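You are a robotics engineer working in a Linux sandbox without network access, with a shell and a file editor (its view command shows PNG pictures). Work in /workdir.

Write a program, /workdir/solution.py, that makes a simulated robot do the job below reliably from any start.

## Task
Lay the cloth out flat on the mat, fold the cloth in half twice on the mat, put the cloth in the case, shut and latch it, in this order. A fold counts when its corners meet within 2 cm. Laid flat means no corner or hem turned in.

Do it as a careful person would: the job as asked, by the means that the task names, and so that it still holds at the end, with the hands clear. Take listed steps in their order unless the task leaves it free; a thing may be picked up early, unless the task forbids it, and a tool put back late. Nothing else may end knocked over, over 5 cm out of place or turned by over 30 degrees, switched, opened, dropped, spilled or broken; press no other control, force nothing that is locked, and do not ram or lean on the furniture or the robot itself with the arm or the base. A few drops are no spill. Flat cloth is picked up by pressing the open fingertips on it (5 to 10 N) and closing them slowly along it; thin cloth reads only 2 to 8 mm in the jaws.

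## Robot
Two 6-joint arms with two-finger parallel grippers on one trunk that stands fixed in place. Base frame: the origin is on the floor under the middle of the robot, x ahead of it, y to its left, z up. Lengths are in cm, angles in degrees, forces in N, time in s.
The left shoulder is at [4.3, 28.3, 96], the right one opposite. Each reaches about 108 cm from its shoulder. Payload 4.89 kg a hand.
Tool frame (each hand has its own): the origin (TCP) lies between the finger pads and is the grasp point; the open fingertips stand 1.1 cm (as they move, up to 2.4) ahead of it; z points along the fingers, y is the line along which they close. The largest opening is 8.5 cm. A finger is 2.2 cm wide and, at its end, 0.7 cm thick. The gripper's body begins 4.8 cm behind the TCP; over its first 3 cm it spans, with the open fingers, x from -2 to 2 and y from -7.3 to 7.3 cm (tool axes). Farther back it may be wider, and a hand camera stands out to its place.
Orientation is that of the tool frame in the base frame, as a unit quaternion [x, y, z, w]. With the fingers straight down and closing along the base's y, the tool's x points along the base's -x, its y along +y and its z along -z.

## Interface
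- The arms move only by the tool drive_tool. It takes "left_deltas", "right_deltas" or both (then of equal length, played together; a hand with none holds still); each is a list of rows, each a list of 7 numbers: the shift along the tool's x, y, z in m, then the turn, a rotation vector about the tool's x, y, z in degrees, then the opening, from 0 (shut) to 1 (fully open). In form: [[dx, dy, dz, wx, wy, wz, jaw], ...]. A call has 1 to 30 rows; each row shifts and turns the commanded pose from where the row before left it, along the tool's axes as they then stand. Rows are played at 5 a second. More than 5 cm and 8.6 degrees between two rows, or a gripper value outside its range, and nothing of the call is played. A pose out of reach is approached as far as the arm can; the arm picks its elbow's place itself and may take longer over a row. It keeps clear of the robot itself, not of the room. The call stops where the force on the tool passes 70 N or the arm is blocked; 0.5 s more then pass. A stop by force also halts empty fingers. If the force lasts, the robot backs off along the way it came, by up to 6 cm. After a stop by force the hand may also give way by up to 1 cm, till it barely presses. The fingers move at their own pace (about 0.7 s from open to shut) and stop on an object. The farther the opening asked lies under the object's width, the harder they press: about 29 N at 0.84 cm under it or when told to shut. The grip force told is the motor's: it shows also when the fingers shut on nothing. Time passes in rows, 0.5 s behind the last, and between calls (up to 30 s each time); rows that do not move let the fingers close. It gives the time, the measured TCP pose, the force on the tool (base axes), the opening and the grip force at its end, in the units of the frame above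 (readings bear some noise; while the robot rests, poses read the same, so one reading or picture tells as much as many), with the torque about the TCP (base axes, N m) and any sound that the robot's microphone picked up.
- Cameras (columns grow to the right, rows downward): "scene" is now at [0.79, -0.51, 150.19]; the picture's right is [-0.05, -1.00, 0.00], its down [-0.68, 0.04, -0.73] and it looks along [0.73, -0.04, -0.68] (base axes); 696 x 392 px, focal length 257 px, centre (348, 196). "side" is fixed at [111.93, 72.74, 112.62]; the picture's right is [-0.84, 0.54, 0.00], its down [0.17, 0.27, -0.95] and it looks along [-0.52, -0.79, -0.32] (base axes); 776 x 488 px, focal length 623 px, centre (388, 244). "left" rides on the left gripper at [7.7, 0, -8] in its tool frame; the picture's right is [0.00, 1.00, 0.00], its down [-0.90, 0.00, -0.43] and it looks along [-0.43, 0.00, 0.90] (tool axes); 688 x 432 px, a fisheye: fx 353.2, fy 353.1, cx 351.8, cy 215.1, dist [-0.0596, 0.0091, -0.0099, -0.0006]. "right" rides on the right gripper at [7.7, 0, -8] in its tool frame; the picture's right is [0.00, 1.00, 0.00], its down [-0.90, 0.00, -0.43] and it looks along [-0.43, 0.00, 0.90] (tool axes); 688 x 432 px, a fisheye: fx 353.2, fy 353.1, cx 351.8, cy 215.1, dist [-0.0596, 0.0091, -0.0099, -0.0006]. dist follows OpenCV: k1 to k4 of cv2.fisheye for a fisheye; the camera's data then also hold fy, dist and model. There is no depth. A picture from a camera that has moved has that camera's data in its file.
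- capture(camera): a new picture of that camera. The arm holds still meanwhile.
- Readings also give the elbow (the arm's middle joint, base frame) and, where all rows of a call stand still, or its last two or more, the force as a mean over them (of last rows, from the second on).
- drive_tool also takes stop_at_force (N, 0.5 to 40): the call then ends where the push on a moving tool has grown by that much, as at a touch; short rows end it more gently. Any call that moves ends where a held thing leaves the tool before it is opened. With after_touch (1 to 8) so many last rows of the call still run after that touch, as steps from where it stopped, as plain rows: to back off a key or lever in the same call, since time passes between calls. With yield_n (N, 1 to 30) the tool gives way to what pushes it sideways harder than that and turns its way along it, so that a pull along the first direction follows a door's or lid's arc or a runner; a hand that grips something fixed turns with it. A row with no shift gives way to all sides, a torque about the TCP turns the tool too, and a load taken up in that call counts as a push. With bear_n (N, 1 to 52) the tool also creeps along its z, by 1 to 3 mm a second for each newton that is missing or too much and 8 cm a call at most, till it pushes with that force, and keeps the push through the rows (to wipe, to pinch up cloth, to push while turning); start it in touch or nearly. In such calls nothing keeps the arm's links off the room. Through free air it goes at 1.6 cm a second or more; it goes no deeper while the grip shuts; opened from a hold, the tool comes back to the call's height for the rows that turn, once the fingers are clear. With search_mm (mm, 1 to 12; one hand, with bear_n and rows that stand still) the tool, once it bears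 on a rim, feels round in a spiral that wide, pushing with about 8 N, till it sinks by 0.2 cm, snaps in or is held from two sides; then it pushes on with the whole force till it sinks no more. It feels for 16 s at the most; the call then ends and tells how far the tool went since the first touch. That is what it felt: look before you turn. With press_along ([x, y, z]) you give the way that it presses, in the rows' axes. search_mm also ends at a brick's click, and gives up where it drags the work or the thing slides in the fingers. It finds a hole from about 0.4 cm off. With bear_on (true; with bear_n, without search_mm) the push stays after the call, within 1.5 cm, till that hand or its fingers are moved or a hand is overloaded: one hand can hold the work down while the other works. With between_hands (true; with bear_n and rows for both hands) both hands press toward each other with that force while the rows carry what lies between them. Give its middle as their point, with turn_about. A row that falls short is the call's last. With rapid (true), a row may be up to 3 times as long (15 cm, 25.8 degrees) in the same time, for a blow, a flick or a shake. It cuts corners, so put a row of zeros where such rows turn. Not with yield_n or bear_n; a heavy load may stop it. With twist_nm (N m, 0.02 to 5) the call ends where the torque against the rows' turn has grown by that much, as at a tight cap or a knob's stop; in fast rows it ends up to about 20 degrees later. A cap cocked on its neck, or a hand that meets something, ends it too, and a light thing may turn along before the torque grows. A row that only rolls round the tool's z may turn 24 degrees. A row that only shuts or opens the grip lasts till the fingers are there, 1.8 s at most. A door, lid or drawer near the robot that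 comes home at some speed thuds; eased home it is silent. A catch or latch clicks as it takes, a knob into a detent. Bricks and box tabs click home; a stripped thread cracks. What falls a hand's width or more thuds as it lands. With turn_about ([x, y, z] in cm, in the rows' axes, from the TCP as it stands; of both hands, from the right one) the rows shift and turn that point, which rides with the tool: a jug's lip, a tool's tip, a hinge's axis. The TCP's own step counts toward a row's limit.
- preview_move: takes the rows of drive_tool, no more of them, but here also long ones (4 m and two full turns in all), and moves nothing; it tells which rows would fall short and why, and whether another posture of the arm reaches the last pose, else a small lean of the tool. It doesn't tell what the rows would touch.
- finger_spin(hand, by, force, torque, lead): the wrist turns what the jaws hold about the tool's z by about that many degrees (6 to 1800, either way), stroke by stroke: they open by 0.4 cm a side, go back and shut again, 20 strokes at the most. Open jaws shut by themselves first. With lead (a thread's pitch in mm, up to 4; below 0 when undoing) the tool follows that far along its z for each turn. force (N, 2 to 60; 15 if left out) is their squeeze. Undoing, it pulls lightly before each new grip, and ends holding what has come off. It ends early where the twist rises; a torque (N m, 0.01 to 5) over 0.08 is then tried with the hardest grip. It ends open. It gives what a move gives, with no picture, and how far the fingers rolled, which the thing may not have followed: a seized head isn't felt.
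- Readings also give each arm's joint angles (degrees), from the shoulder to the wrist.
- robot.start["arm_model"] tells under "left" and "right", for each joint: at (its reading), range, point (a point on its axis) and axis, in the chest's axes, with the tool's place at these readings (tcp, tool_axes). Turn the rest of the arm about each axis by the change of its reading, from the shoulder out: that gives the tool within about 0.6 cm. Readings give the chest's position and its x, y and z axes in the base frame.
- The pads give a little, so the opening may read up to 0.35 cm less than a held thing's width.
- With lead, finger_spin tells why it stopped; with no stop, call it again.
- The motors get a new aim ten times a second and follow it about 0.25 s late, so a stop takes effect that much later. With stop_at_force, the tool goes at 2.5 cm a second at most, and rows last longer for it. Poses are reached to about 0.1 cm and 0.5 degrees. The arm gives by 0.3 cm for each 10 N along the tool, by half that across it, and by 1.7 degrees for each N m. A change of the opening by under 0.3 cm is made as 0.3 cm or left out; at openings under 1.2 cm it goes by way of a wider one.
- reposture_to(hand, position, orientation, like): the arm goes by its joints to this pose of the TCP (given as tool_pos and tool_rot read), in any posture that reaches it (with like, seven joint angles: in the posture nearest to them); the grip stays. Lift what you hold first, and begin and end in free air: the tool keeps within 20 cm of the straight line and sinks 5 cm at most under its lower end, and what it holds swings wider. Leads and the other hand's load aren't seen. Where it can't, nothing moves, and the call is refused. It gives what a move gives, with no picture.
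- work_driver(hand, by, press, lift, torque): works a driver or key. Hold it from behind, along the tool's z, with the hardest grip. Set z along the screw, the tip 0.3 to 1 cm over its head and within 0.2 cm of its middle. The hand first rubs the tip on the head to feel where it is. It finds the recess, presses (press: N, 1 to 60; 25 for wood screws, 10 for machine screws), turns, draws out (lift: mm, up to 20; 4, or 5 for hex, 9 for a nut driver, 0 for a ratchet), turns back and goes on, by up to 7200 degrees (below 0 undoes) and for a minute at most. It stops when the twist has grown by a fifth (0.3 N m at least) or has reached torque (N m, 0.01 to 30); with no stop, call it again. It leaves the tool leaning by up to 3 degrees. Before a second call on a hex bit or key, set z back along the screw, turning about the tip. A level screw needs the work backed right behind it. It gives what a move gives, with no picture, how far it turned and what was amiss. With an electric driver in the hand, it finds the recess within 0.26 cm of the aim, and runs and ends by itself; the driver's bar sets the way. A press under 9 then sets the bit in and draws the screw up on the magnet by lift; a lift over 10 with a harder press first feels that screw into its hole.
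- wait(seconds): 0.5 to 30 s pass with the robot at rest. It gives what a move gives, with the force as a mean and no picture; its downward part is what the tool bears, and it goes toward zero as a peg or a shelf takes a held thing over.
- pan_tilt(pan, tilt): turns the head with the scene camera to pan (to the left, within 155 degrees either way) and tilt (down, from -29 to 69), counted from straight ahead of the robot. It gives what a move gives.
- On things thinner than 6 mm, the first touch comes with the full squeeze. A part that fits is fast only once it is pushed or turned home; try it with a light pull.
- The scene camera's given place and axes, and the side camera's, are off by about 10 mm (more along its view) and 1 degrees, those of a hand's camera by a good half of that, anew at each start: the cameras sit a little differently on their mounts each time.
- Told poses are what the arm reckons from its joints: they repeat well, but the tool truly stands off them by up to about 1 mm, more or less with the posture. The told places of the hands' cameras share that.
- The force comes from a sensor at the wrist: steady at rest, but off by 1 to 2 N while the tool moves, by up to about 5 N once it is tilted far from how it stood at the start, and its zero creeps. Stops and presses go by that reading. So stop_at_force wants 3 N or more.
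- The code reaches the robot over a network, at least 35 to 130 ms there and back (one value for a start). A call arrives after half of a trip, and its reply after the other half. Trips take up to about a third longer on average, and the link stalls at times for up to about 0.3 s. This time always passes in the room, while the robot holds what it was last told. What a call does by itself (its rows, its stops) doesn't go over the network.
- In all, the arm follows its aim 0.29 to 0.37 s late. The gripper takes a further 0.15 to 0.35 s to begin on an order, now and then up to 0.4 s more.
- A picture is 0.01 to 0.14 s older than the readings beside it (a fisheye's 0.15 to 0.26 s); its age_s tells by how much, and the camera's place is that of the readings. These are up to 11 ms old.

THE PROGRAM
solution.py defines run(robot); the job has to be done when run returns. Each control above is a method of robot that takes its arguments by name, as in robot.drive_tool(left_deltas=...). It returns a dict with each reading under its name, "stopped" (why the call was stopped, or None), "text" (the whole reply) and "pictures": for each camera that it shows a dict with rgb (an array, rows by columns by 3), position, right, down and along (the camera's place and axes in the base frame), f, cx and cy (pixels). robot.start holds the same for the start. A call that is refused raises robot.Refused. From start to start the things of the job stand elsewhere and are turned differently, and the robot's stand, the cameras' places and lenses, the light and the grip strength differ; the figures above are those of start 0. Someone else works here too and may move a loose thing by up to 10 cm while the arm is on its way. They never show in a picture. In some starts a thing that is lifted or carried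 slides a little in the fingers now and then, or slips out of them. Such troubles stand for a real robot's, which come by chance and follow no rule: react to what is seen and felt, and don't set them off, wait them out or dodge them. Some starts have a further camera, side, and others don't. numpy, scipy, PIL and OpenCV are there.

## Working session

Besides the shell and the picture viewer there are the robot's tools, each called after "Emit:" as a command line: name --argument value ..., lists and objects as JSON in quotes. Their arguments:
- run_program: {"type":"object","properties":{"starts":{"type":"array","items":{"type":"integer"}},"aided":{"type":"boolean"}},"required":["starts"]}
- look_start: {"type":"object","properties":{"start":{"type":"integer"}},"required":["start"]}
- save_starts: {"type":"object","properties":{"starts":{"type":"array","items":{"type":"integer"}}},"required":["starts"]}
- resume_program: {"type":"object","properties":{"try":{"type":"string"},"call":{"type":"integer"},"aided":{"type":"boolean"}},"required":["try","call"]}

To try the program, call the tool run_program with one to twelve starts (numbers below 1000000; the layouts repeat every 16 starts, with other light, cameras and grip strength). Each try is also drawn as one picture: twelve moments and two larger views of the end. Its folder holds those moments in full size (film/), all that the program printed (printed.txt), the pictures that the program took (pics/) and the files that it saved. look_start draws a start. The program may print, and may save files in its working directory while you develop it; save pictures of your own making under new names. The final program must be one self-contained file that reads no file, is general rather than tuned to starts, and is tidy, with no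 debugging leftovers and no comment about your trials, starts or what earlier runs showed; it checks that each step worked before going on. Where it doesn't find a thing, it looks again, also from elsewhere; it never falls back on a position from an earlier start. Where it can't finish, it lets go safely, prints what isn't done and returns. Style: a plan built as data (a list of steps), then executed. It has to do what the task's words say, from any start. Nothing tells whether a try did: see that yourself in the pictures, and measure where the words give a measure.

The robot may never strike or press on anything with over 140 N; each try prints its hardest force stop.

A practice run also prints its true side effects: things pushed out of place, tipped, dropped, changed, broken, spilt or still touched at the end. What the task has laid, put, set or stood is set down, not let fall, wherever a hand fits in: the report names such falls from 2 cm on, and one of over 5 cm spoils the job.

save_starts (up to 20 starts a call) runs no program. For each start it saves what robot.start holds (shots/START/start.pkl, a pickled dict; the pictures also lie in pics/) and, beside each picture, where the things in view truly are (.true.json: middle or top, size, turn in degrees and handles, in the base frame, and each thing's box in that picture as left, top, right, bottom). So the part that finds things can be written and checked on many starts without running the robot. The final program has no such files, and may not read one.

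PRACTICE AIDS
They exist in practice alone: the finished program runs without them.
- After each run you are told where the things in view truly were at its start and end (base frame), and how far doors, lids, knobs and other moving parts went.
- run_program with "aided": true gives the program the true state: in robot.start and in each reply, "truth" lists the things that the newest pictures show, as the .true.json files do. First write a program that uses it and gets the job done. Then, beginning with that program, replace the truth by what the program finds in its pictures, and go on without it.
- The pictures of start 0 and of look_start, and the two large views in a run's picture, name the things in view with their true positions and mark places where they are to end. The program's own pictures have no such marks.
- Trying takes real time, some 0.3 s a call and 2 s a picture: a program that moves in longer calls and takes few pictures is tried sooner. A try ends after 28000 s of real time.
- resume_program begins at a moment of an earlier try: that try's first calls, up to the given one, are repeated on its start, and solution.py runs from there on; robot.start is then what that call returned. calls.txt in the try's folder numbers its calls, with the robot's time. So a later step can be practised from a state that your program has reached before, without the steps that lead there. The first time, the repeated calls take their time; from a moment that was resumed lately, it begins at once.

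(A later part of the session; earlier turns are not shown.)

```bash
cd /workdir/dev; cat p4_survey.py p5_shape.py p7_spread.py
```

```text
# ---------------------------------------------------------------- the job

class Job:
    """The robot and what it knows of the table."""

    def __init__(self, robot):
        self.robot = robot
        self.hands = Hands(robot)
        self.eyes = Eyes(robot, self.hands)
        self.mat = None
        self.brink = None      # the table's near edge, as an x in the mat's axes
        self.case = None
        self.home = None       # where the case belongs
        self.side = 27.0       # the cloth's side, measured anew once it lies flat
        self.shape = None      # the cloth as last seen, as long as it has not been touched
        self.setbacks = 0

    @property
    def safe_z(self):
        """A height at which the fingertips pass over the open lid."""
        return (self.mat.z if self.mat else TABLE_GUESS) + 29

    def raised(self, hand_pose):
        """The upright pose at the safe height over a lower one."""
        return hand_pose if hand_pose[2] >= self.safe_z else pose(hand_pose, self.safe_z, hand_pose[3])

    def rise(self, *hands):
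        z = self.safe_z
        low = {hand: self.raised(self.hands.pose(hand)) for hand in hands if self.hands.pose(hand)[2] < z - 0.5}
        if low:
            self.hands.go(low)

    def travel(self, goals, openings=None):
        """Bring hands to their goals by way of the safe height."""
        routes = {hand: [self.raised(self.hands.pose(hand)), self.raised(goal), goal] for hand, goal in goals.items()}
        self.hands.go(routes, openings=openings)

    def rest_pose(self, hand):
        return pose((50, 47 * SIDE[hand]), self.safe_z + 6)

    def rest(self, *hands):
        away = [hand for hand in hands if distance(self.hands.pose(hand), self.rest_pose(hand)) > 2]
        if away:
            self.travel({hand: self.rest_pose(hand) for hand in away})

    def view_pose(self, point, height, yaw=0.0, lean=0.0):
        """A pose from which a point on the table shows in the part of the picture free of fingers."""
        back = (height + 10) * np.tan(np.radians(13 + lean)) - 7.7
        return pose(point - back * heading(yaw), self.mat.z + height, yaw, lean * heading(yaw))


def head_views(job):
    """Pictures of the head camera, each in another direction."""
    for pan, tilt in ((0, 42), (-20, 45), (20, 45), (0, 55)):
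        job.robot.pan_tilt(pan=pan, tilt=tilt)
        yield job.eyes.look("scene")[0]


def survey_mat(job):
    """Find the mat, feel its height and calibrate the hand cameras on it."""
    hands = job.hands
    job.rest(*HANDS)
    hands.set_opening(dict.fromkeys(HANDS, 0))
    hands.wait(1)
    hands.empty = {hand: hands.width(hand) for hand in HANDS}
    hands.set_opening(dict.fromkeys(HANDS, FULL_OPENING))
    job.mat = next(filter(None, map(spot_mat, head_views(job))), None)
    if job.mat is None:
        raise Trouble("the mat is nowhere to be seen")
    views = []
    for hand in HANDS:
        for height, yaw, lean in ((40, 0, 0), (33, -75, 12), (30, 45, -5), (29, -25, 25)):
            job.travel({hand: job.view_pose(job.mat.centre, height, yaw * SIDE[hand], lean)})
            views += job.eyes.look(hand)
        job.rest(hand)

    grid = Grid(job.mat.centre, 24, 0.5)
    bare = views[0].from_above(grid, job.mat.z) == MAT
    room = np.minimum(cv2.distanceTransform(bare.astype(np.uint8), cv2.DIST_L2, 3) * grid.cell, 6)
    room -= 0.1 * np.linalg.norm(grid.points - job.mat.place(-10, 8), axis=2)
    spot = grid.place(np.unravel_index(np.argmax(room), room.shape))
    job.travel({"left": pose(spot, job.mat.z + 3)}, {"left": 1.5})
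    if not hands.touch({"left": shifted(hands.pose("left"), z=-7)}):
        raise Trouble("the mat was not felt")
    job.mat.z = hands.pose("left")[2]
    job.travel({"left": job.rest_pose("left")}, {"left": FULL_OPENING})
    job.mat, errors = calibrate(views, job.mat)
    job.eyes.error.update(errors)


def survey_brink(job):
    """Find the table's near edge, over which a hem can be taken by its faces."""
    near = job.mat.place(-job.mat.size[0] / 2, 0)
    job.travel({hand: job.view_pose(near + (0, 13 * SIDE[hand]), 30) for hand in HANDS},
               dict.fromkeys(HANDS, FULL_OPENING))
    job.brink = find_brink(job.eyes.look(*HANDS), job.mat)


def find_case(job, free_lid=False):
    """Look at the case from two sides with the right hand's camera; search anew if it has gone."""
    def look_near(point):
        views = []
        for sideways, yaw in ((9, -25), (-7, 20)):
            job.travel({"right": job.view_pose(point + (0, sideways), 44, yaw, 4)}, {"right": FULL_OPENING})
            views += job.eyes.look("right")
        return views

    def places():
        if job.case:
            yield job.case.centre
        job.rest(*HANDS)
        for view in head_views(job):
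            yield spot_case(view, job.mat.z)

    for point in places():
        if point is None:
            continue
        views = look_near(point)
        case, share = fit_case(views, [job.case], free_lid) if job.case else (None, 0)
        if share < 0.7:
            lids = (LID_OPEN, 50, 0) if free_lid else (LID_OPEN,)
            guesses = [Case(point, yaw, job.mat.z - 0.1, lid) for yaw in range(0, 360, 45) for lid in lids]
            case, share = fit_case(views, guesses, free_lid)
        DBG.log("case", case, round(share, 2), "TRUE", DBG.truth.get("case"), DBG.truth.get("case lid", {}).get("now"))  #DBG
        if share > 0.6:
            job.case = case
            return views
    raise Trouble("the case is nowhere to be seen")


# ---------------------------------------------------------------- the cloth as it is seen

BLUNT = 0.9                    # a corner that falls so far short of its sides' crossing is turned in


class Shape:
    """The cloth's silhouette at one level, as all given views agree on it."""

    def __init__(self, job, views, grid, z=None):
        self.grid, self.views = grid, views
        z = z or job.mat.z + 0.2
        kinds = np.array([view.from_above(grid, z) for view in views])
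        for view, layer in zip(views, kinds):
            latch = job.case.place(LATCH_FRONT + 1.2, 0, LATCH_HEIGHT + 0.6)
            near = np.linalg.norm(grid.points - view.shadow(latch[None] - view.position, z), axis=2) < 3.8
            layer[near & (layer == YELLOW)] = UNSEEN
        kinds[(kinds == TABLE) & (job.mat.overhang(grid.points) < -1)] = OTHER_THING
        bare = ((kinds == TABLE) | (kinds == MAT)).any(axis=0)
        yellow = (kinds == YELLOW).any(axis=0) & ~bare
        streak = int(np.ceil(0.4 / grid.cell))
        self.mask = largest_patch(~thick(~yellow, streak) & ~bare)
        self.hidden = thick(~bare & ~self.mask, streak)
        self.contour = grid.place(outline(self.mask))
        self.points = grid.points[self.mask]
        self.area = len(self.points) * grid.cell ** 2

    @property
    def middle(self):
        return self.points.mean(axis=0)

    def inward(self, point, radius=4.0):
        """From a point of the outline into the cloth."""
        return unit(self.points[np.linalg.norm(self.points - point, axis=1) < radius].mean(axis=0) - point)

    def angles(self, radius):
        """The angle that the cloth fills round each point of the outline."""
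        cells = int(round(radius / self.grid.cell))
        disc = cv2.getStructuringElement(cv2.MORPH_ELLIPSE, (2 * cells + 1,) * 2).astype(np.float32)
        filled = cv2.filter2D((self.hidden | self.mask).astype(np.float32), -1, disc / disc.sum())
        return 360 * filled[tuple(outline(self.mask).T)]

    def tips(self):
        """The outline's jutting points, the sharpest first."""
        if not self.area:
            return []
        score = self.angles(1.5) + self.angles(4.5)
        tips = []
        for index in np.argsort(score):
            if score[index] < 300 and all(distance(self.contour[index], tip) > 4 for tip in tips):
                tips.append(self.contour[index])
        return tips

    def tip_near(self, point, within):
        """The jutting point that is nearest to a given one, or None."""
        tips = [tip for tip in self.tips() if distance(tip, point) < within]
        return min(tips, key=lambda tip: distance(tip, point), default=None)

    def edge_near(self, point, inward):
        """Where a finger that passes the point on its way inward meets the cloth."""
        offsets = self.points - point
        depths = offsets[np.abs(offsets @ across(inward)) < 1.1] @ inward
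        depths = depths[np.abs(depths) < 4]
        if not len(depths) or depths.min() < -3.8:
            raise Trouble("the cloth is no longer where it was")
        return point + depths.min() * inward

    def corner_near(self, point, *ways):
        """A corner near the point, from where the outline begins along two ways that lead into the cloth."""
        offsets = self.contour[np.linalg.norm(self.contour - point, axis=1) < 5] - point
        if not len(offsets):
            raise Trouble("the cloth is no longer where it was")
        return point + sum(np.percentile(offsets @ way, 10) * way for way in ways)

    def squareness(self, corner):
        """How many degrees the outline round a corner is off a right angle."""
        index = np.argmin(np.linalg.norm(self.contour - corner, axis=1))
        return max(abs(self.angles(radius)[index] - 92) for radius in (2.0, 4.5))

    def box(self):
        """The corners of the smallest rectangle round the cloth: near left, far left, far right, near right."""
        centre, size, yaw = cv2.minAreaRect(self.contour.astype(np.float32))
        ahead = heading(wrap(yaw, 90))
        axes = np.array([ahead, across(ahead)])
        half = np.abs((self.contour - centre) @ axes.T).max(axis=0)
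        return centre + np.array([(-1, 1), (1, 1), (1, -1), (-1, -1)]) * half @ axes

    def quad(self):
        """The points of the outline that reach farthest into the corners of its box."""
        box = self.box()
        diagonals = [unit(box[i] - box[i - 1]) + unit(box[i] - box[i - 3]) for i in range(4)]
        return np.array([self.contour[np.argmax(self.contour @ way)] for way in diagonals])

    def corners(self):
        """Where straight lines along the four sides cross, in the order of the box."""
        box = self.box()
        lines = []
        for start, end in zip(box, np.roll(box, -1, axis=0)):
            along, length = unit(end - start), distance(start, end)
            way, out = (self.contour - start) @ along, (self.contour - start) @ across(along)
            own = (np.abs(way / length - 0.5) < 0.38) & (out > -4)
            slope, offset = np.polyfit(way[own], out[own], 1) if own.sum() > 5 else (0, 0)
            normal = across(along) - slope * along
            lines.append([*normal, normal @ start + offset])
        pairs = np.stack([lines, np.roll(lines, 1, axis=0)], axis=1)
        return np.linalg.solve(pairs[..., :2], pairs[..., 2:])[..., 0]

    def gaps(self, points):
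        """How far each of the points is from the outline."""
        return np.array([np.linalg.norm(self.contour - point, axis=1).min() for point in points])


def side_lengths(corners):
    """The lengths of the left, far, right and near sides."""
    return np.linalg.norm(corners - np.roll(corners, -1, axis=0), axis=1)


def look_at_cloth(job, point, hands=HANDS):
    """The cloth's shape, seen from two sides by the hands that are free."""
    views = []
    spots = {hand: [point + (-2, 13 * SIDE[hand])] for hand in hands}
    if len(hands) == 1:
        spots[hands[0]].append(point + (-4, 1 * SIDE[hands[0]]))
    for turn in range(3 - len(hands)):
        job.travel({hand: job.hands.arm[hand].drawn_in(job.view_pose(spots[hand][turn], 36)) for hand in hands},
                   dict.fromkeys(hands, FULL_OPENING))
        views += job.eyes.look(*hands)
    shape = Shape(job, views, Grid(point, (60, 76), 0.15))
    if shape.area < 50:
        raise Trouble("the cloth is not where it was")
    DBG.cloth("look"); DBG.log("area", round(shape.area))  #DBG
    DBG.top("look", Grid(shape.middle, 40, 0.12), job.mat.z, views, shape.tips(), [])  #DBG
    return shape


def current_shape(job):
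    """The cloth's shape as last seen or, if that is out of date, found anew from the head camera on."""
    shape, job.shape = job.shape, None
    if shape:
        return shape
    job.rest(*HANDS)
    for view in head_views(job):
        rough = Shape(job, [view], Grid(job.mat.place(8, 0), (76, 130), 0.5))
        if rough.area > 40:
            return look_at_cloth(job, rough.middle, HANDS if abs(rough.middle[1]) < 25 else
                                 ["left" if rough.middle[1] > 0 else "right"])
    raise Trouble("the cloth is nowhere to be seen")


def lies_flat(job, shape):
    """Whether the silhouette is a whole square on the mat, with no corner or hem turned in."""
    corners = shape.corners()
    sides = side_lengths(corners)
    diagonals = np.linalg.norm(corners[:2] - corners[2:], axis=1)
    DBG.log("flat?", sides, diagonals, "gaps", shape.gaps(corners), "hem", np.abs(outside_hull(shape.contour, corners)).max().round(2), "over", job.mat.overhang(shape.contour).max().round(1))  #DBG
    return (sides.min() > 0.8 * job.side and np.ptp(sides) < 1.5 and np.ptp(diagonals) < 2.0
            and shape.gaps(corners).max() < BLUNT and np.abs(outside_hull(shape.contour, corners)).max() < 0.9
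            and job.mat.overhang(shape.contour).max() < 0)


def lies_folded(job, shape, folds):
    """Whether the silhouette is that of the square folded so often with its corners together."""
    corners = shape.corners()
    wanted = job.side / np.array([2, folds, 2, folds])
    excess = side_lengths(corners) - wanted
    DBG.log("folded?", folds, excess, "gaps", shape.gaps(corners), "out", outside_hull(shape.contour, corners).max().round(2))  #DBG
    return (-1.5 < excess.min() and excess.max() < 2.0 and shape.gaps(corners).max() < 1.5
            and outside_hull(shape.contour, corners).max() < 1.3 and job.mat.overhang(shape.contour).max() < 0.5)


# ---------------------------------------------------------------- laying the cloth out

MARGIN = 2.0                   # from the mat's near edge to the laid cloth


def near_line(job):
    return MARGIN - job.mat.size[0] / 2


def trail_out(job):
    """Hang the cloth from the left hand and trail it toward the left; give its shape and far tip."""
    hands, mat = job.hands, job.mat
    start, end = mat.place(-7, middle_line(job) - 13), mat.place(-7, middle_line(job) + 29)
    carry(job, {"left": [at_height(hands.pose("left"), mat.z + 28), pose(start, mat.z + 37, -90)]}, 18)
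    hands.wait()
    carry(job, {"left": [pose(start + (0, 4), mat.z + 31, -90), pose(end - (0, 12), mat.z + 4, -90),
                         pose(end, mat.z + 1.5, -90)]}, 13)
    shape = look_at_cloth(job, end - (0, 27), ["right"])
    return shape, shape.contour[np.argmax(np.linalg.norm(shape.contour - end, axis=1))]


def lay_away(job, longest, drop):
    """Hang the cloth taut between both hands and trail it onto the table, away from the robot."""
    start, end, y = near_line(job) - 4.5, near_line(job) + drop, middle_line(job)
    hang_abreast(job, (start, y, drop + 2, 0), min(hand_span(job), longest - 6))
    span = pull_taut(job, longest)
    carry(job, abreast(job, [(start + 3, y, drop - 4, 0), (end - 7, y, 4, 0), (end, y, 1.5, 0)], span), 10)


def lay_toward(job):
    """Hang the cloth by the hem that is held and trail it onto the mat, toward the robot."""
    hem, side = near_line(job), job.side
    hang_abreast(job, (hem + side + 6, 0, side + 0.5, 20), hand_span(job))
    span = pull_taut(job, max(side - 2 * HEM_INSET, hand_span(job)) + 0.5)
    carry(job, abreast(job, [(hem + side + 1, 0, side - 6, 25), (hem + 10, 0, 4.5, 42), (hem + 2, 0, 1.3, 48)], span), 9)
    slip_off(job, -heading(job.mat.yaw), *HANDS)


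def first_tip(job, shape):
    """A tip that the left hand can pinch; after a setback, another one."""
    tips = [tip for tip in shape.tips()
            if job.mat.local(tip)[0] > job.brink + 2 and pinch_at(job, "left", tip, shape.inward(tip))]
    if tips:
        return tips[job.setbacks % min(len(tips), 3)]
    return shape.contour[np.argmin(np.linalg.norm(shape.contour - job.hands.arm["left"].base[:2], axis=1))]


def open_up(job, shape):
    """From a heap to a cloth that lies open, with a free hem toward the robot.

    Trailed from any point, the cloth's far tip is a corner; trailed from that, the opposite one.
    Held at these two and trailed again, it is a triangle whose apex is a neighbour of both.
    """
    hands = job.hands
    tip = first_tip(job, shape)
    for enough in (0.87, 0.85, 0.75):
        job.rest("right")
        take_tip(job, "left", shape, tip)
        shape, tip = trail_out(job)
        DBG.log("LENGTH", round(distance(tip, hands.pose("left")[:2]), 1))  #DBG
        if distance(tip, hands.pose("left")[:2]) > enough * job.side:
            break
        let_go(job, "left")
    else:
        raise Trouble("no corner of the cloth came free")
    take_tip(job, "right", shape, tip)
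    lay_away(job, 1.3 * job.side, 0.82 * job.side)
    let_go(job, "left")
    held = hands.pose("right")[:2]
    shape = look_at_cloth(job, held + (-10, 17), ["left"])
    apex = shape.contour[np.argmin(shape.contour[:, 0])]
    if shape.area < 0.75 * job.side ** 2 and distance(apex, held) > 0.62 * job.side:
        take_tip(job, "left", shape, apex, thickest=0.275)
        lay_away(job, job.side - 2, job.side - 2)
        let_go(job, "left")
    let_go(job, "right")


def near_hem(job, shape):
    """The left and right ends of a long, straight stretch of outline that faces the robot, or None."""
    left, right = shape.corners()[[0, 3]]
    along, offsets = unit(left - right), shape.contour - right
    ways = offsets[np.abs(offsets @ across(along)) < 1.8] @ along
    if not len(ways) or not 0.75 * job.side < np.ptp(ways) < job.side + 3:
        return None
    ends = right + np.outer([ways.max(), ways.min()], along)
    DBG.log("hem?", ends.ravel(), round(distance(*ends), 1), "bulge", round(shape.gaps(np.linspace(*ends, 20)).max(), 1), "sq", [round(shape.squareness(e)) for e in shape.quad()[[0, 3]]])  #DBG
    on_table = job.mat.local(ends)[:, 0].min() > job.brink + 0.3
    return ends if on_table and shape.gaps(np.linspace(*ends, 20)).max() < 2.5 else None


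def blunt_corners(job, shape):
    """Corners of an open cloth that are turned in a little: each one's place, way inward and depth."""
    corners = shape.corners()
    sides = side_lengths(corners)
    whole = np.abs(sides - job.side) < 1.8
    square = whole[3] and np.abs(outside_hull(shape.contour, corners)).mean() < 0.5
    return [(corner, unit(corners[index - 2] - corner), gap)
            for index, (corner, gap) in enumerate(zip(corners, shape.gaps(corners)))
            if BLUNT < gap < 3 and square and (whole.all() or index in (0, 3))]


def spread_cloth(job):
    """Lay the cloth out flat on the mat."""
    shape = current_shape(job)
    done = []
    while not lies_flat(job, shape):
        if len(done) > 14:
            raise Trouble("the cloth would not lie flat")
        layings = [deed for deed in done if deed != "ironed"]
        openness = shape.area / job.side ** 2
        hem = near_hem(job, shape) if openness > (0.56 if "opened" in layings[-2:] or not done else 0.75) else None
        blunt = blunt_corners(job, shape) if openness > 0.9 and done[-1:] != ["ironed"] else []
        DBG.log("CHOOSE", done, round(openness, 2), hem is not None, len(blunt))  #DBG
        if hem is None:
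            open_up(job, shape)
            done.append("opened")
        elif blunt:
            for corner, inward, gap in blunt:
                hand = "left" if inward[1] < 0 else "right"
                job.rest(OTHER[hand])
                iron(job, {hand: (corner, inward)}, min(2 * gap + 2.5, 7))
            done.append("ironed")
        elif distance(*hem) > job.side - 2 and layings[-2:] != ["toward", "toward"]:
            take_hem(job, shape, hem)
            lay_toward(job)
            done.append("toward")
        else:
            take_hem(job, shape, hem, HEM_INSET if distance(*hem) > job.side - 2 else min(4.0, (distance(*hem) - 16) / 2))
            lay_away(job, job.side - 2, job.side - 2)
            let_go(job, *HANDS)
            done.append("away")
        shape = look_at_cloth(job, job.mat.place(-3, middle_line(job) / 2))
    job.side, job.shape = side_lengths(shape.corners()).mean(), shape
```

```bash
cd /workdir/dev; cat p9_case.py dbg.py e54.py e53.py
```

```text
# ---------------------------------------------------------------- handling the case

def check_case_in_place(job):
    """Make sure with one picture that the case still stands where it was last seen."""
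    view = job.eyes.look("right")[0]
    rays = case_outline(view)
    share = np.mean(np.abs(case_misfit(job.case, [(view, rays)])) < 0.8) if len(rays) > 20 else 0.0
    DBG.log("in place?", round(share, 2), len(rays))  #DBG
    if share < 0.5:
        DBG.save("moved", view.picture["rgb"][:, :, ::-1])  #DBG
        raise Trouble("the case has been moved")


def carrying_route(job, goal):
    """Poses of the right hand, on a side wall, that take the case from its place to a goal."""
    case, arm = job.case, job.hands.arm["right"]
    turn = wrap(goal.yaw - case.yaw)
    options = []
    for turn in (turn, turn - np.copysign(360, turn)):
        shares = np.linspace(0, 1, 3 + int(abs(turn) / 15))
        cases = [replace(case, centre=case.centre + share * (goal.centre - case.centre), yaw=case.yaw + share * turn)
                 for share in shares]
        for wall in (-1, 1):
            for front, flip in ((-1.0, 180), (1.0, 0)):
                route = [pose(stage.place(front, wall * (CASE_HALF - 0.15)), case.z + 3.0,
                              wrap(case.yaw + flip) + share * turn) for stage, share in zip(cases, shares)]
                if arm.can_follow(route):
                    room = min(arm.clearance(shifted(step, z=up), stage.lid_surface())
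                               for step, stage in zip(route, cases) for up in (0, 6, 12))
                    options.append((min(room, 3) - abs(turn) / 200, room, route))
    DBG.log("carry options", [round(o[1], 1) for o in options])  #DBG
    if not options or max(option[1] for option in options) < 0:
        return None
    return max(options, key=lambda option: option[0])[2]


def move_case(job, goal):
    """Carry the open case by a side wall, just clear of the table, and set it down at the goal."""
    hands = job.hands
    for _ in range(4):
        if distance(job.case.centre, goal.centre) < 2.5 and abs(wrap(job.case.yaw - goal.yaw)) < 12:
            return
        halfway = replace(goal, yaw=job.case.yaw + wrap(goal.yaw - job.case.yaw) / 2)
        stage, route = next(((stage, route) for stage in (goal, halfway) if (route := carrying_route(job, stage))),
                            (None, None))
        if route is None:
            raise Trouble("the hand cannot take the case")
        job.travel({"right": shifted(route[0], z=9)}, {"right": 5.0})
        check_case_in_place(job)
        hands.go({"right": shifted(route[0], z=4)}, openings={"right": 3.0})
        if hands.touch({"right": route[0]}, 5.0):
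            raise Trouble("the fingers met the case's rim")
        hands.set_opening({"right": 0})
        hands.go({"right": shifted(route[0], z=0.9)}, 4)
        if hands.holds("right"):
            hands.go({"right": [shifted(step, z=0.9) for step in route[1:]]}, 10)
            hands.touch({"right": route[-1]}, 8.0)
            job.case = replace(job.case, centre=stage.centre, yaw=stage.yaw)
        hands.set_opening({"right": 3.0})
        find_case(job)
    raise Trouble("the case did not get to its place")


def clear_mat(job):
    """Set the case aside, its lid turned away, so that the hands have room over the mat."""
    job.rest("left")
    find_case(job)
    job.home = job.home or job.case
    move_case(job, replace(job.case, centre=job.mat.place(-5, -45), yaw=job.mat.yaw + 90))


def return_case(job):
    """Put the case back where it stood."""
    job.rest("left")
    find_case(job, free_lid=True)
    move_case(job, job.home)


LID_GAP = 2.8                  # the jaws' opening round the lid


def lid_route(case, corner, swing, flip):
    """Poses with the jaws loosely round a front corner of the lid, from open to nearly shut.

    The hand leans ever more toward the given side, so that the lid rests on the lower finger.
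    """
    outward = heading(case.yaw + corner * swing)
    route = []
    for angle in np.linspace(case.lid - 3.5, 3, 12):
        lean = np.radians(np.clip(92 - angle, 0, 48))
        along = np.append(-np.sin(lean) * outward, -np.cos(lean))
        spot = case.on_lid(LID_LENGTH - 1.4, corner * (CASE_HALF - 1.4), 0, angle)
        normal = case.on_lid(0, 0, 1, angle) - case.on_lid(0, 0, 0, angle)
        closing = unit(normal - (normal @ along) * along)
        axes = np.column_stack([np.cross(flip * closing, along), flip * closing, along])
        route.append(pose_of(spot + closing * LID_GAP / 2 - TIP * along, axes))
    route = np.array(route)
    route[:, 3] = np.degrees(np.unwrap(np.radians(route[:, 3])))
    return [*route, shifted(route[-1], *(3.5 * outward))]


def shut_lid(job):
    """Tip the lid over and ease it down."""
    hands = job.hands
    find_case(job, free_lid=True)
    if job.case.lid > 70:
        routes = (lid_route(job.case, corner, swing, flip)
                  for swing in (0, 45, 90, 120) for corner in (-1, 1) for flip in (-1, 1))
        route = next(filter(hands.arm["right"].can_follow, routes), None)
        if route is None:
            raise Trouble("the lid is out of reach")
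        job.travel({"right": shifted(route[0], z=5)}, {"right": LID_GAP})
        check_case_in_place(job)
        if hands.touch({"right": route[0]}):
            raise Trouble("the fingers met the lid's edge")
        hands.go({"right": route[1:-2]}, 10)
        hands.go({"right": route[-2:]}, 3)
        DBG.log("lid sounds", hands.heard("thud"))  #DBG
        job.case = replace(job.case, lid=0.0)
        find_case(job, free_lid=True)
    if job.case.lid > 5:
        raise Trouble("the lid is not shut")
    job.case = replace(job.case, lid=0.0)


def latch_is_shut(job):
    """Whether, seen from above, the yellow latch lies flat against the case's front."""
    case = job.case
    point = case.place(LATCH_FRONT + 1)[:2]
    yaw = wrap(case.yaw - 90, 180)
    job.travel({"right": job.view_pose(point, 18, yaw)}, {"right": FULL_OPENING})
    view = job.eyes.look("right")[0]
    grid = Grid(point, 10, 0.1)
    yellow = grid.points[largest_patch(view.from_above(grid, case.z + LATCH_HEIGHT + 1) == YELLOW)]
    if len(yellow) < 50:
        raise Trouble("the latch is not where it was")
    reach = np.percentile((yellow - case.centre) @ heading(case.yaw), 99)
    DBG.log("latch reach", round(reach, 2), DBG.truth.get("case latch", {}).get("now")); DBG.top("latch", grid, case.z + LATCH_HEIGHT + 1, [view])  #DBG
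    return reach < LATCH_FRONT + LATCH_LENGTH / 2


def shut_latch(job):
    """Sweep the shut fingers up along the latch's tip until it clicks home."""
    hands, arm = job.hands, job.hands.arm["right"]
    if latch_is_shut(job):
        return
    case = job.case
    yaw = wrap(case.yaw, 180)
    start = arm.within_reach(pose(case.place(LATCH_FRONT + LATCH_LENGTH + 2.4), case.z + 0.9, yaw), heading(yaw))
    start[:2] += 2 * np.radians(start[4:])
    inward = -heading(case.yaw)
    job.travel({"right": shifted(start, *-inward, z=8)}, {"right": 0})
    check_case_in_place(job)
    hands.go({"right": [shifted(start, *-inward), start]}, 6)
    hands.trace({"right": [shifted(start, *(3.8 * inward), z=3.9)]}, 2)
    DBG.log("click", hands.heard("click"))  #DBG
    hands.go({"right": shifted(start, z=7)}, 8)
    find_case(job)
    if not latch_is_shut(job):
        raise Trouble("the latch did not take")


# ---------------------------------------------------------------- the plan

def withdraw(job):
    job.rest(*HANDS)


PLAN = [
    ("find the mat", survey_mat),
    ("find the table's edge", survey_brink),
    ("make room on the mat", clear_mat),
    ("lay the cloth out flat", spread_cloth),
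    ("fold the cloth once", fold_first),
    ("fold the cloth again", fold_second),
    ("put the cloth in the case", stow_cloth),
    ("put the case back", return_case),
    ("shut the lid", shut_lid),
    ("latch the lid", shut_latch),
    ("bring the hands clear", withdraw),
]
MOST_SETBACKS = 12


def release_safely(job):
    """Bring the free hands clear, lay whatever is still held on the mat, and let go."""
    hands = job.hands
    held = [hand for hand in HANDS if hands.holds(hand)]
    for hand in sorted(set(HANDS) - set(held), key=lambda hand: -hands.pose(hand)[2]):
        job.rest(hand)
    if not held:
        return
    now = {hand: hands.pose(hand) for hand in held}
    if min(step[2] for step in now.values()) > job.mat.z + 8:
        shift = job.mat.place(-4, middle_line(job)) - np.mean([step[:2] for step in now.values()], axis=0)
        hands.trace({hand: [job.raised(step), *(
            hands.arm[hand].within_reach(pose(step[:2] + shift + (ahead, 0), job.mat.z + height, step[3]))
            for ahead, height in ((-2, 33), (8, 6)))] for hand, step in now.items()})
    hands.touch({hand: at_height(hands.pose(hand), job.mat.z + 2.0) for hand in held}, 6.0)
    hands.set_opening(dict.fromkeys(held, 3.0))
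    job.rise(*held)


def execute(job, index=0):
    """Work through the plan; after a setback, go on from the step that mends it."""
    actions = [action for _, action in PLAN]
    while index < len(PLAN):
        name, action = PLAN[index]
        DBG.state(job, str(index)); DBG.log("STEP", name)  #DBG
        if DBG.stop(index): return  #DBG
        try:
            action(job)
            index += 1
        except (Trouble, job.robot.Refused) as trouble:
            print(f"Setback in '{name}': {trouble}.")
            DBG.log("TROUBLE", trouble)  #DBG
            job.setbacks += 1
            if isinstance(trouble, Rumpled):
                index = actions.index(spread_cloth)
            try:
                release_safely(job)
            except (Trouble, job.robot.Refused) as further:
                print(f"While letting go: {further}.")
            if job.setbacks > MOST_SETBACKS:
                print("Not done: " + "; ".join(name for name, _ in PLAN[index:]) + ".")
                return
            if DBG.give_up(job.setbacks): return  #DBG
    DBG.cloth("end")  #DBG
    print("The cloth is folded and in the case, which is shut and latched.")


def run(robot):
    robot = DBG.wrap(robot)  #DBG
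    execute(Job(robot))
import os, pickle, time
np.set_printoptions(precision=2, suppress=True, linewidth=200)
class TimeUp(Exception): pass
def pick():
    for i in range(999):
        try: os.close(os.open('/tmp/lock%d'%i,os.O_CREAT|os.O_EXCL)); return i
        except FileExistsError: pass
class _Debug:
    def __init__(s): s.f=None; s.n=0; s.views=[]; s.t=0; s.truth={}; s.t0=time.time(); s.calls=0
    def log(s,*a):
        if s.f is None: s.f=open('log.txt','w')
        print('[%d %.0fs]'%(s.calls,s.t),*a,file=s.f,flush=True)
    def drive(s,h,opt):
        r=h.reading; s.t=r['time_s']
        extra=[l for l in r['text'].split('\n') if any(w in l for w in ('sound','heard','click','thud','short'))]
        s.log('  drive',opt or '',' | '.join('%s %s w%.2f F%s'%(k[0],np.round(h.pose(k),1),h.width(k),np.round(h.force(k),1)) for k in HANDS),(r['stopped'] or '')[:90],extra or '')
    def view(s,v):
        s.log('  view',v.camera,len(s.views)); s.views.append(v)
        if len(s.views)>12: s.views[-13]=None
        pickle.dump((v.camera,v.picture,v.tool_axes,v.position,v.axes,dict(s.truth)),open('view%03d.pkl'%(len(s.views)-1),'wb')) if s.keep else None
    keep=False
    def wrap(s,robot):
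        class W:
            def __getattr__(w,k):
                a=getattr(robot,k)
                if k in('start','Refused'): return a
                def f(**kw):
                    if s.t>s.limit: s.log('TIME LIMIT'); raise TimeUp()
                    r=a(**kw); s.calls+=1
                    for t in r.get('truth') or []: s.truth.setdefault(t['name'],{}).update(t)
                    return r
                return f
        for t in robot.start.get('truth') or []: s.truth.setdefault(t['name'],{}).update(t)
        return W()
    def cloth(s,tag=''):
        t=s.truth.get('cloth')
        if t: s.log('TRUE cloth',tag,t['own_corners'],'top',t['top_z'],s.gaps())
    def gaps(s):
        t=s.truth.get('cloth')
        if not t: return ''
        K=np.array(t['own_corners']); return 'd01,12,23,30,02,13=%s open %.2f'%(np.round([distance(K[a],K[b]) for a,b in((0,1),(1,2),(2,3),(3,0),(0,2),(1,3))],1),t['lies_open'])
    def save(s,name,img):
        s.n+=1; cv2.imwrite('d%03d_%s.jpg'%(s.n,name),img); s.log('  saved d%03d_%s'%(s.n,name))
    def top(s,name,grid,z,views,marks=(),lines=()):
        ims=[]
        for v in views:
            im=v.from_above(grid,z,np.ascontiguousarray(v.picture['rgb'][:,:,::-1]))
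            px=lambda p:tuple(int(round(x)) for x in ((np.asarray(p[:2])-grid.origin)/grid.cell)[::-1])
            for l in lines: cv2.polylines(im,[np.array([px(p) for p in l])],True,(255,255,255),1)
            t=s.truth.get('cloth')
            if t:
                for p in t['own_corners']: cv2.circle(im,px(p),4,(0,255,0),1)
            for p in marks: cv2.drawMarker(im,px(p),(0,0,255),cv2.MARKER_CROSS,9,1)
            ims.append(im[::-1,::-1])
        s.save(name,np.hstack(ims))
    stop_at=99; most=99; limit=1e9
    def stop(s,i): return i>=s.stop_at
    def give_up(s,n): return n>=s.most
    def photo(s,job,cam=None):
        if cam: im=job.robot.capture(camera=cam)['pictures'][cam]['rgb'][60:,100:600,::-1]
        else:
            try:
                p=job.robot.capture(camera='side')['pictures']['side']; v=View('side',p); c=np.array(s.truth['cloth']['centre']) if 'cloth' in s.truth else np.append(job.mat.centre,80)
                x,y=np.clip(v.pixels(c).astype(int),(130,130),(640,355)); im=p['rgb'][y-130:y+130,x-130:x+130,::-1]
            except Exception: im=job.robot.capture(camera='scene')['pictures']['scene']['rgb'][20:320,190:500,::-1]
        s.save('photo',np.ascontiguousarray(im))
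    def state(s,job,name):
        d={k:v for k,v in job.__dict__.items() if k not in('robot','hands','eyes','shape')}
        for k in('mat','case','home'):
            if d.get(k) is not None: d[k]=dict(d[k].__dict__)
        pickle.dump(dict(d=d,cast=job.eyes.cast,error=job.eyes.error,model=job.robot.start['arm_model'],opening=job.hands.opening,empty=job.hands.empty,calls=s.calls),open('state_%s_%d.pkl'%(name,s.calls),'wb'))
    def load(s,robot,path):
        st=pickle.load(open(path,'rb')); robot.start['arm_model']=st['model']; s.calls=st['calls']
        if 'left_tool_pos' not in robot.start: robot.start.update(robot.wait(seconds=.5))
        job=Job(robot); job.__dict__.update(st['d'])
        for k,c in(('mat',Mat),('case',Case),('home',Case)):
            if st['d'].get(k) is not None: setattr(job,k,c(**st['d'][k]))
        job.eyes.cast,job.eyes.error=st['cast'],st['error']; job.hands.opening=st['opening']; job.hands.empty=st['empty']
        return job
DBG=_Debug()


def run(robot):
    global SCOOP_DEPTHS
    DBG.limit=900; DBG.stop_at=7
    v=pick()
    if v%2: SCOOP_DEPTHS=(5.6,5.0,4.6,5.3)
    DBG.log("VARIANT",SCOOP_DEPTHS[0])
    try: execute(Job(DBG.wrap(robot)))
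    except TimeUp: print('time up')
def run(robot):
    DBG.most=1
    job=DBG.load(DBG.wrap(robot), '/workdir/runs/083_start53/state_6_222.pkl')
    execute(job,6)
```

```bash
cd /workdir/dev; cat p3_vision.py
```

```text
# ---------------------------------------------------------------- pictures

UNSEEN, OTHER_THING, TABLE, MAT, YELLOW, TEAL = range(6)


def chroma(rgb):
    """Red and blue against green as log ratios, and the brightness."""
    light = cv2.GaussianBlur(np.asarray(rgb, np.float32), (0, 0), 0.8) + 6
    ratios = np.log(light[..., ::2] / light[..., 1:2])
    return ratios, light.max(axis=2)


def colour_cast(view):
    """How a camera tints the brown table top."""
    ratios, brightness = chroma(view.picture["rgb"])
    top = Grid((92, 0), (56, 100), 1.0)
    samples = view.from_above(top, TABLE_GUESS, ratios)[view.from_above(top, TABLE_GUESS, brightness) > 35]
    samples = samples[(samples[:, 1] > -0.6) & (samples[:, 0] - samples[:, 1] > 0.1) & (samples[:, 0] > -0.1)]
    if len(samples) < 300:
        return None
    centre = np.median(samples, axis=0)
    for _ in range(3):
        gaps = np.linalg.norm(samples - centre, axis=1)
        centre = np.median(samples[gaps <= np.median(gaps)], axis=0)
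    return centre - (0.19, -0.23)


def classify(rgb, cast):
    ratios, brightness = chroma(rgb)
    red, blue = np.moveaxis(ratios - cast, 2, 0)
    kinds = np.full(red.shape, OTHER_THING, np.uint8)
    lit = brightness > 28
    kinds[lit & (red - blue > 0.18) & (red > 0.06)] = TABLE
    kinds[lit & (blue - red > 0.12) & (blue > 0.06)] = MAT
    kinds[lit & (red < -0.42) & (blue < 0.14)] = TEAL
    kinds[lit & (blue < -0.45) & (red > -0.15) & (red < 0.1 - 0.45 * blue)] = YELLOW
    kinds[(kinds == TABLE) & ~thick(kinds == TABLE, 3)] = OTHER_THING    # streaks of sheen on the cloth
    return kinds


def grown(mask, cells):
    disc = cv2.getStructuringElement(cv2.MORPH_ELLIPSE, (2 * cells + 1,) * 2)
    return cv2.dilate(mask.astype(np.uint8), disc) > 0


def thick(mask, cells):
    """The mask without its thin streaks."""
    return grown(~grown(~mask, cells), cells)


def largest_patch(mask):
    count, labels, stats, _ = cv2.connectedComponentsWithStats(mask.astype(np.uint8))
    if count < 2:
        return np.zeros(mask.shape, bool)
    return labels == 1 + np.argmax(stats[1:, cv2.CC_STAT_AREA])


def outline(mask):
    """The outer boundary of the largest patch, as (row, column) pairs."""
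    contours, _ = cv2.findContours(mask.astype(np.uint8), cv2.RETR_EXTERNAL, cv2.CHAIN_APPROX_NONE)
    if not contours:
        return np.zeros((0, 2), int)
    return max(contours, key=cv2.contourArea)[:, 0, ::-1]


class Grid:
    """A window of square cells on the table; rows run along x and columns along y."""

    def __init__(self, centre, size, cell):
        self.cell = cell
        self.origin = np.asarray(centre[:2]) - np.asarray(size) / 2
        shape = np.round(np.broadcast_to(size, 2) / cell).astype(int)
        self.points = self.place(np.moveaxis(np.indices(shape), 0, 2))

    def place(self, cells):
        return self.origin + np.asarray(cells) * self.cell

    def at_level(self, z):
        return np.dstack([self.points, np.full(self.points.shape[:2], z)])


class DrapedGrid(Grid):
    """A grid that droops over the table's near edge as the cloth does."""

    RADIUS = 1.6

    def __init__(self, job, centre, size, cell):
        super().__init__(centre, size, cell)
        over = np.maximum(job.brink - job.mat.local(self.points)[..., 0], 0)
        bend = np.minimum(over / self.RADIUS, np.pi / 2)
        back, down = over - self.RADIUS * np.sin(bend), over + self.RADIUS * (1 - np.cos(bend) - bend)
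        self.droop = np.dstack([back[..., None] * heading(job.mat.yaw), -down])

    def at_level(self, z):
        return super().at_level(z) + self.droop


class View:
    """A picture, with the kind of thing in each pixel and the camera's corrected place."""

    def __init__(self, camera, picture, tool_axes=None):
        self.camera, self.picture, self.tool_axes = camera, picture, tool_axes
        self.kinds = None
        self.focal = np.array([picture["f"], picture.get("fy", picture["f"])])
        self.middle = np.array([picture["cx"], picture["cy"]])
        self.fisheye = np.array(picture["dist"]) if picture.get("model") == "fisheye" else None
        self.mount(np.zeros(6))

    def mount(self, error):
        """Correct for a hand camera's shift and turn on its mount."""
        self.position = np.array(self.picture["position"], float)
        self.axes = np.column_stack([self.picture[name] for name in ("right", "down", "along")])
        if self.tool_axes is not None:
            self.position += self.tool_axes @ error[:3]
            self.axes = self.axes @ Rotation.from_rotvec(error[3:], degrees=True).as_matrix()

    def pixels(self, points):
        local = (points - self.position) @ self.axes
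        radius = np.maximum(np.linalg.norm(local[..., :2], axis=-1), 1e-9)
        angle = np.minimum(np.arctan2(radius, local[..., 2]), 1.25)
        if self.fisheye is None:
            reach = np.tan(angle)
        else:
            reach = angle * np.polyval([*self.fisheye[::-1], 1], angle ** 2)
        return self.middle + self.focal * local[..., :2] * (reach / radius)[..., None]

    def rays(self, pixels):
        flat = (np.asarray(pixels, float) - self.middle) / self.focal
        if self.fisheye is not None:
            flat = cv2.fisheye.undistortPoints(flat[None], np.eye(3), self.fisheye)[0]
        return np.column_stack([flat, np.ones(len(flat))]) @ self.axes.T

    def shadow(self, rays, z):
        """Where rays from the camera meet the level z."""
        return self.position[:2] + rays[:, :2] * ((z - self.position[2]) / rays[:, 2])[:, None]

    def from_above(self, grid, z, layer=None):
        """What the camera sees in each cell of a grid at level z."""
        where = self.pixels(grid.at_level(z)).astype(np.float32)
        return cv2.remap(self.kinds if layer is None else layer, where, None, cv2.INTER_NEAREST)


class Eyes:
    """The cameras, with what has been learnt of their tint and their mounts."""

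    def __init__(self, robot, hands):
        self.robot, self.hands = robot, hands
        self.cast = {}
        self.error = {camera: np.zeros(6) for camera in (*HANDS, "scene")}

    def look(self, *cameras):
        self.hands.wait()
        views = []
        for camera in cameras:
            picture = self.robot.capture(camera=camera)["pictures"][camera]
            view = View(camera, picture, self.hands.frame(camera)[1] if camera in HANDS else None)
            view.mount(self.error[camera])
            if self.cast.get(camera) is None:
                self.cast[camera] = colour_cast(view)
            view.kinds = classify(picture["rgb"], 0 if self.cast[camera] is None else self.cast[camera])
            DBG.view(view)  #DBG
            views.append(view)
        return views


# ---------------------------------------------------------------- the mat

MAT_THICKNESS = 0.2


@dataclass
class Mat:
    centre: np.ndarray
    yaw: float
    size: np.ndarray
    z: float

    def local(self, points):
        ahead = heading(self.yaw)
        return (points - self.centre) @ np.column_stack([ahead, across(ahead)])

    def place(self, x, y):
        ahead = heading(self.yaw)
        return self.centre + x * ahead + y * across(ahead)

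    def overhang(self, points):
        return (np.abs(self.local(points)) - self.size / 2).max(axis=-1)


def spot_mat(view):
    """The mat's rough place in the head camera's picture, or None."""
    grid = Grid((88, 0), (70, 160), 0.5)
    blue = view.from_above(grid, TABLE_GUESS) == MAT
    blue = largest_patch(cv2.morphologyEx(blue.astype(np.uint8), cv2.MORPH_OPEN, np.ones((5, 5))))
    if blue.sum() * grid.cell ** 2 < 350:
        return None
    centre, size, yaw = cv2.minAreaRect(grid.points[blue].astype(np.float32))
    return Mat(np.array(centre), wrap(yaw, 90), np.full(2, max(size)), TABLE_GUESS)


def mat_edge_pixels(view, mat):
    """Pixels on the boundary between the mat and the bare table."""
    ratios, _ = chroma(view.picture["rgb"])
    blueness = ratios[..., 1] - ratios[..., 0]
    is_mat, is_table = view.kinds == MAT, view.kinds == TABLE
    if not is_mat.any() or not is_table.any():
        return np.zeros((0, 2))
    level = (np.median(blueness[is_mat]) + np.median(blueness[is_table])) / 2
    bluer = blueness > level
    solid = [~grown(~mask, 2) for mask in (is_mat, is_table, view.kinds == OTHER_THING)]
    edge = bluer & grown(~bluer, 1) & grown(solid[0], 5) & grown(solid[1], 6)
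    edge &= ~grown(solid[2] | (view.kinds >= YELLOW), 6)
    pixels = np.argwhere(edge)[::3, ::-1].astype(float)
    if len(pixels):
        pixels = pixels[np.abs(mat.overhang(view.shadow(view.rays(pixels), mat.z))) < 6]
    return pixels


def calibrate(views, mat):
    """Fit the mat and both hand cameras' mount errors to the mat's edges in many views."""
    edges = [(view, mat_edge_pixels(view, mat)) for view in views]
    edges = [(view, pixels) for view, pixels in edges if len(pixels) > 30]
    if any(sum(view.camera == hand for view, _ in edges) < 3 for hand in HANDS):
        raise Trouble("the mat's edges do not show in enough pictures")

    def unpack(values):
        return Mat(values[:2], values[2], values[3:5], mat.z), dict(zip(HANDS, values[5:].reshape(2, 6)))

    def misfit(values):
        fitted, errors = unpack(values)
        gaps = [0.3 * values[5:]]
        for view, pixels in edges:
            view.mount(errors[view.camera])
            gaps.append(fitted.overhang(view.shadow(view.rays(pixels), mat.z)))
        return np.concatenate(gaps)

    values = np.concatenate([mat.centre, [mat.yaw], mat.size, np.zeros(12)])
    for scale in (1.0, 0.15):
        fit = least_squares(misfit, values, loss="cauchy", f_scale=scale, max_nfev=25)
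        values = fit.x
    DBG.log("calib", np.round(values, 2), "med", np.round(np.median(np.abs(fit.fun)), 3), [len(p) for _, p in edges])  #DBG
    if np.median(np.abs(fit.fun)) > 0.2:
        raise Trouble("the pictures of the mat do not agree")
    return unpack(values)


def find_brink(views, mat):
    """Where the table ends toward the robot, as an x in the mat's axes."""
    xs = -mat.size[0] / 2 - np.arange(1, 20, 0.1)
    lines = np.array([[np.append(mat.place(x, y), mat.z - MAT_THICKNESS) for x in xs] for y in range(-25, 26)])
    ends = []
    for view in views:
        for kinds in cv2.remap(view.kinds, view.pixels(lines).astype(np.float32), None, cv2.INTER_NEAREST):
            end = np.argmax(kinds != TABLE)
            if end > 0 and (kinds[end:end + 20] == OTHER_THING).all():
                ends.append(xs[end])
    agreeing = np.abs(np.subtract.outer(ends, ends)) < 0.4
    DBG.log("brink", np.percentile(ends or [0], [10, 30, 50, 70, 90]), len(ends), agreeing.sum(axis=1).max(initial=0))  #DBG
    if agreeing.sum(axis=1).max(initial=0) < 25:
        raise Trouble("the table's edge does not show")
    return float(np.median(np.array(ends)[agreeing[agreeing.sum(axis=1).argmax()]]))


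# ---------------------------------------------------------------- the case

CASE_HALF = 9.3                # half the outer width of the square box
CASE_HEIGHT = 5.8
HINGE_BACK = 9.5               # hinge axis behind the box's middle
LID_LENGTH = 18.9
LID_OPEN = 112.0
LATCH_FRONT = 9.9              # latch pivot ahead of the box's middle
LATCH_HEIGHT = 3.8
LATCH_LENGTH = 2.5


@dataclass
class Case:
    centre: np.ndarray
    yaw: float                 # the way that its latch faces
    z: float
    lid: float = LID_OPEN

    def place(self, front, left=0.0, up=0.0):
        ahead = heading(self.yaw)
        return np.append(self.centre + front * ahead + left * across(ahead), self.z + up)

    def on_lid(self, out, left=0.0, above=0.0, angle=None):
        """A point so far out from the hinge and so far off the lid's outer face."""
        c, s = heading(self.lid if angle is None else angle)
        return self.place(out * c - above * s - HINGE_BACK, left, CASE_HEIGHT + out * s + above * c)

    def box_corners(self):
        return np.array([self.place(a * CASE_HALF, b * CASE_HALF, up)
                         for a in (-1, 1) for b in (-1, 1) for up in (0, CASE_HEIGHT)])

    def lid_corners(self, ceiling):
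        """The corners of as much of the lid as lies under a given level."""
        length = min(LID_LENGTH, (ceiling - self.z - CASE_HEIGHT) / max(heading(self.lid)[1], 0.01))
        return np.array([self.on_lid(out, side * CASE_HALF, above)
                         for out in (0, length) for side in (-1, 1) for above in (0, 0.25)])

    def lid_surface(self):
        """Points all over the lid, to keep the arm clear of."""
        return np.array([self.on_lid(out, left) for out in np.linspace(0, LID_LENGTH + 1, 9)
                         for left in np.linspace(-CASE_HALF, CASE_HALF, 9)])


def case_outline(view):
    """Rays to the case's outline, but for the stretches where something hides it."""
    teal = largest_patch(cv2.morphologyEx((view.kinds == TEAL).astype(np.uint8), cv2.MORPH_CLOSE, np.ones((7, 7))))
    cells = outline(teal)[::3]
    dark = np.asarray(view.picture["rgb"]).max(axis=2) < 62
    hidden = (view.kinds == YELLOW) | ~grown(~(dark & (view.kinds == OTHER_THING)), 2)
    hidden[[0, -1]] = hidden[:, [0, -1]] = True
    cells = cells[~grown(hidden, 7)[tuple(cells.T)]]
    rays = view.rays(cells[:, ::-1]) if len(cells) > 20 else np.zeros((0, 3))
    return rays[rays[:, 2] < -0.3 * np.linalg.norm(rays, axis=1)]


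def case_misfit(case, outlines):
    """How far each point of the seen outlines lies from the outline that this case would have."""
    gaps = []
    for view, rays in outlines:
        parts = case.box_corners(), case.lid_corners(view.position[2] - 1)
        points = view.shadow(rays, case.z)
        gap = np.min([outside_hull(points, view.shadow(part - view.position, case.z)) for part in parts], axis=0)
        gaps.append(gap * rays[:, 2] / np.linalg.norm(rays, axis=1))
    return np.concatenate(gaps)


def fit_case(views, guesses, free_lid=False):
    """The case whose outline suits the views best, and the share of outline that it explains."""
    outlines = [(view, case_outline(view)) for view in views]
    outlines = [(view, rays) for view, rays in outlines if len(rays) > 20]
    if not outlines:
        return guesses[0], 0.0

    def refine(guess, scale):
        def unpack(values):
            return replace(guess, centre=values[:2], yaw=values[2], lid=values[3] if free_lid else guess.lid)

        start = [*guess.centre, guess.yaw] + [guess.lid] * free_lid
        fit = least_squares(lambda values: case_misfit(unpack(values), outlines), start, loss="cauchy",
                            f_scale=scale, max_nfev=15, x_scale=[1, 1, 4, 4][:len(start)])
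        return unpack(fit.x), float(np.mean(np.abs(fit.fun) < 0.5))

    return max((refine(refine(guess, 2.0)[0], 0.3) for guess in guesses), key=lambda result: result[1])


def spot_case(view, z):
    """The rough middle of the case in the head camera's picture, or None."""
    grid = Grid((88, 0), (70, 180), 0.5)
    teal = largest_patch(view.from_above(grid, z + CASE_HEIGHT / 2) == TEAL)
    if teal.sum() * grid.cell ** 2 < 80:
        return None
    points = grid.points[teal]
    span = np.linalg.norm(points - view.position[:2], axis=1)
    return points[span < span.min() + 22].mean(axis=0)
```

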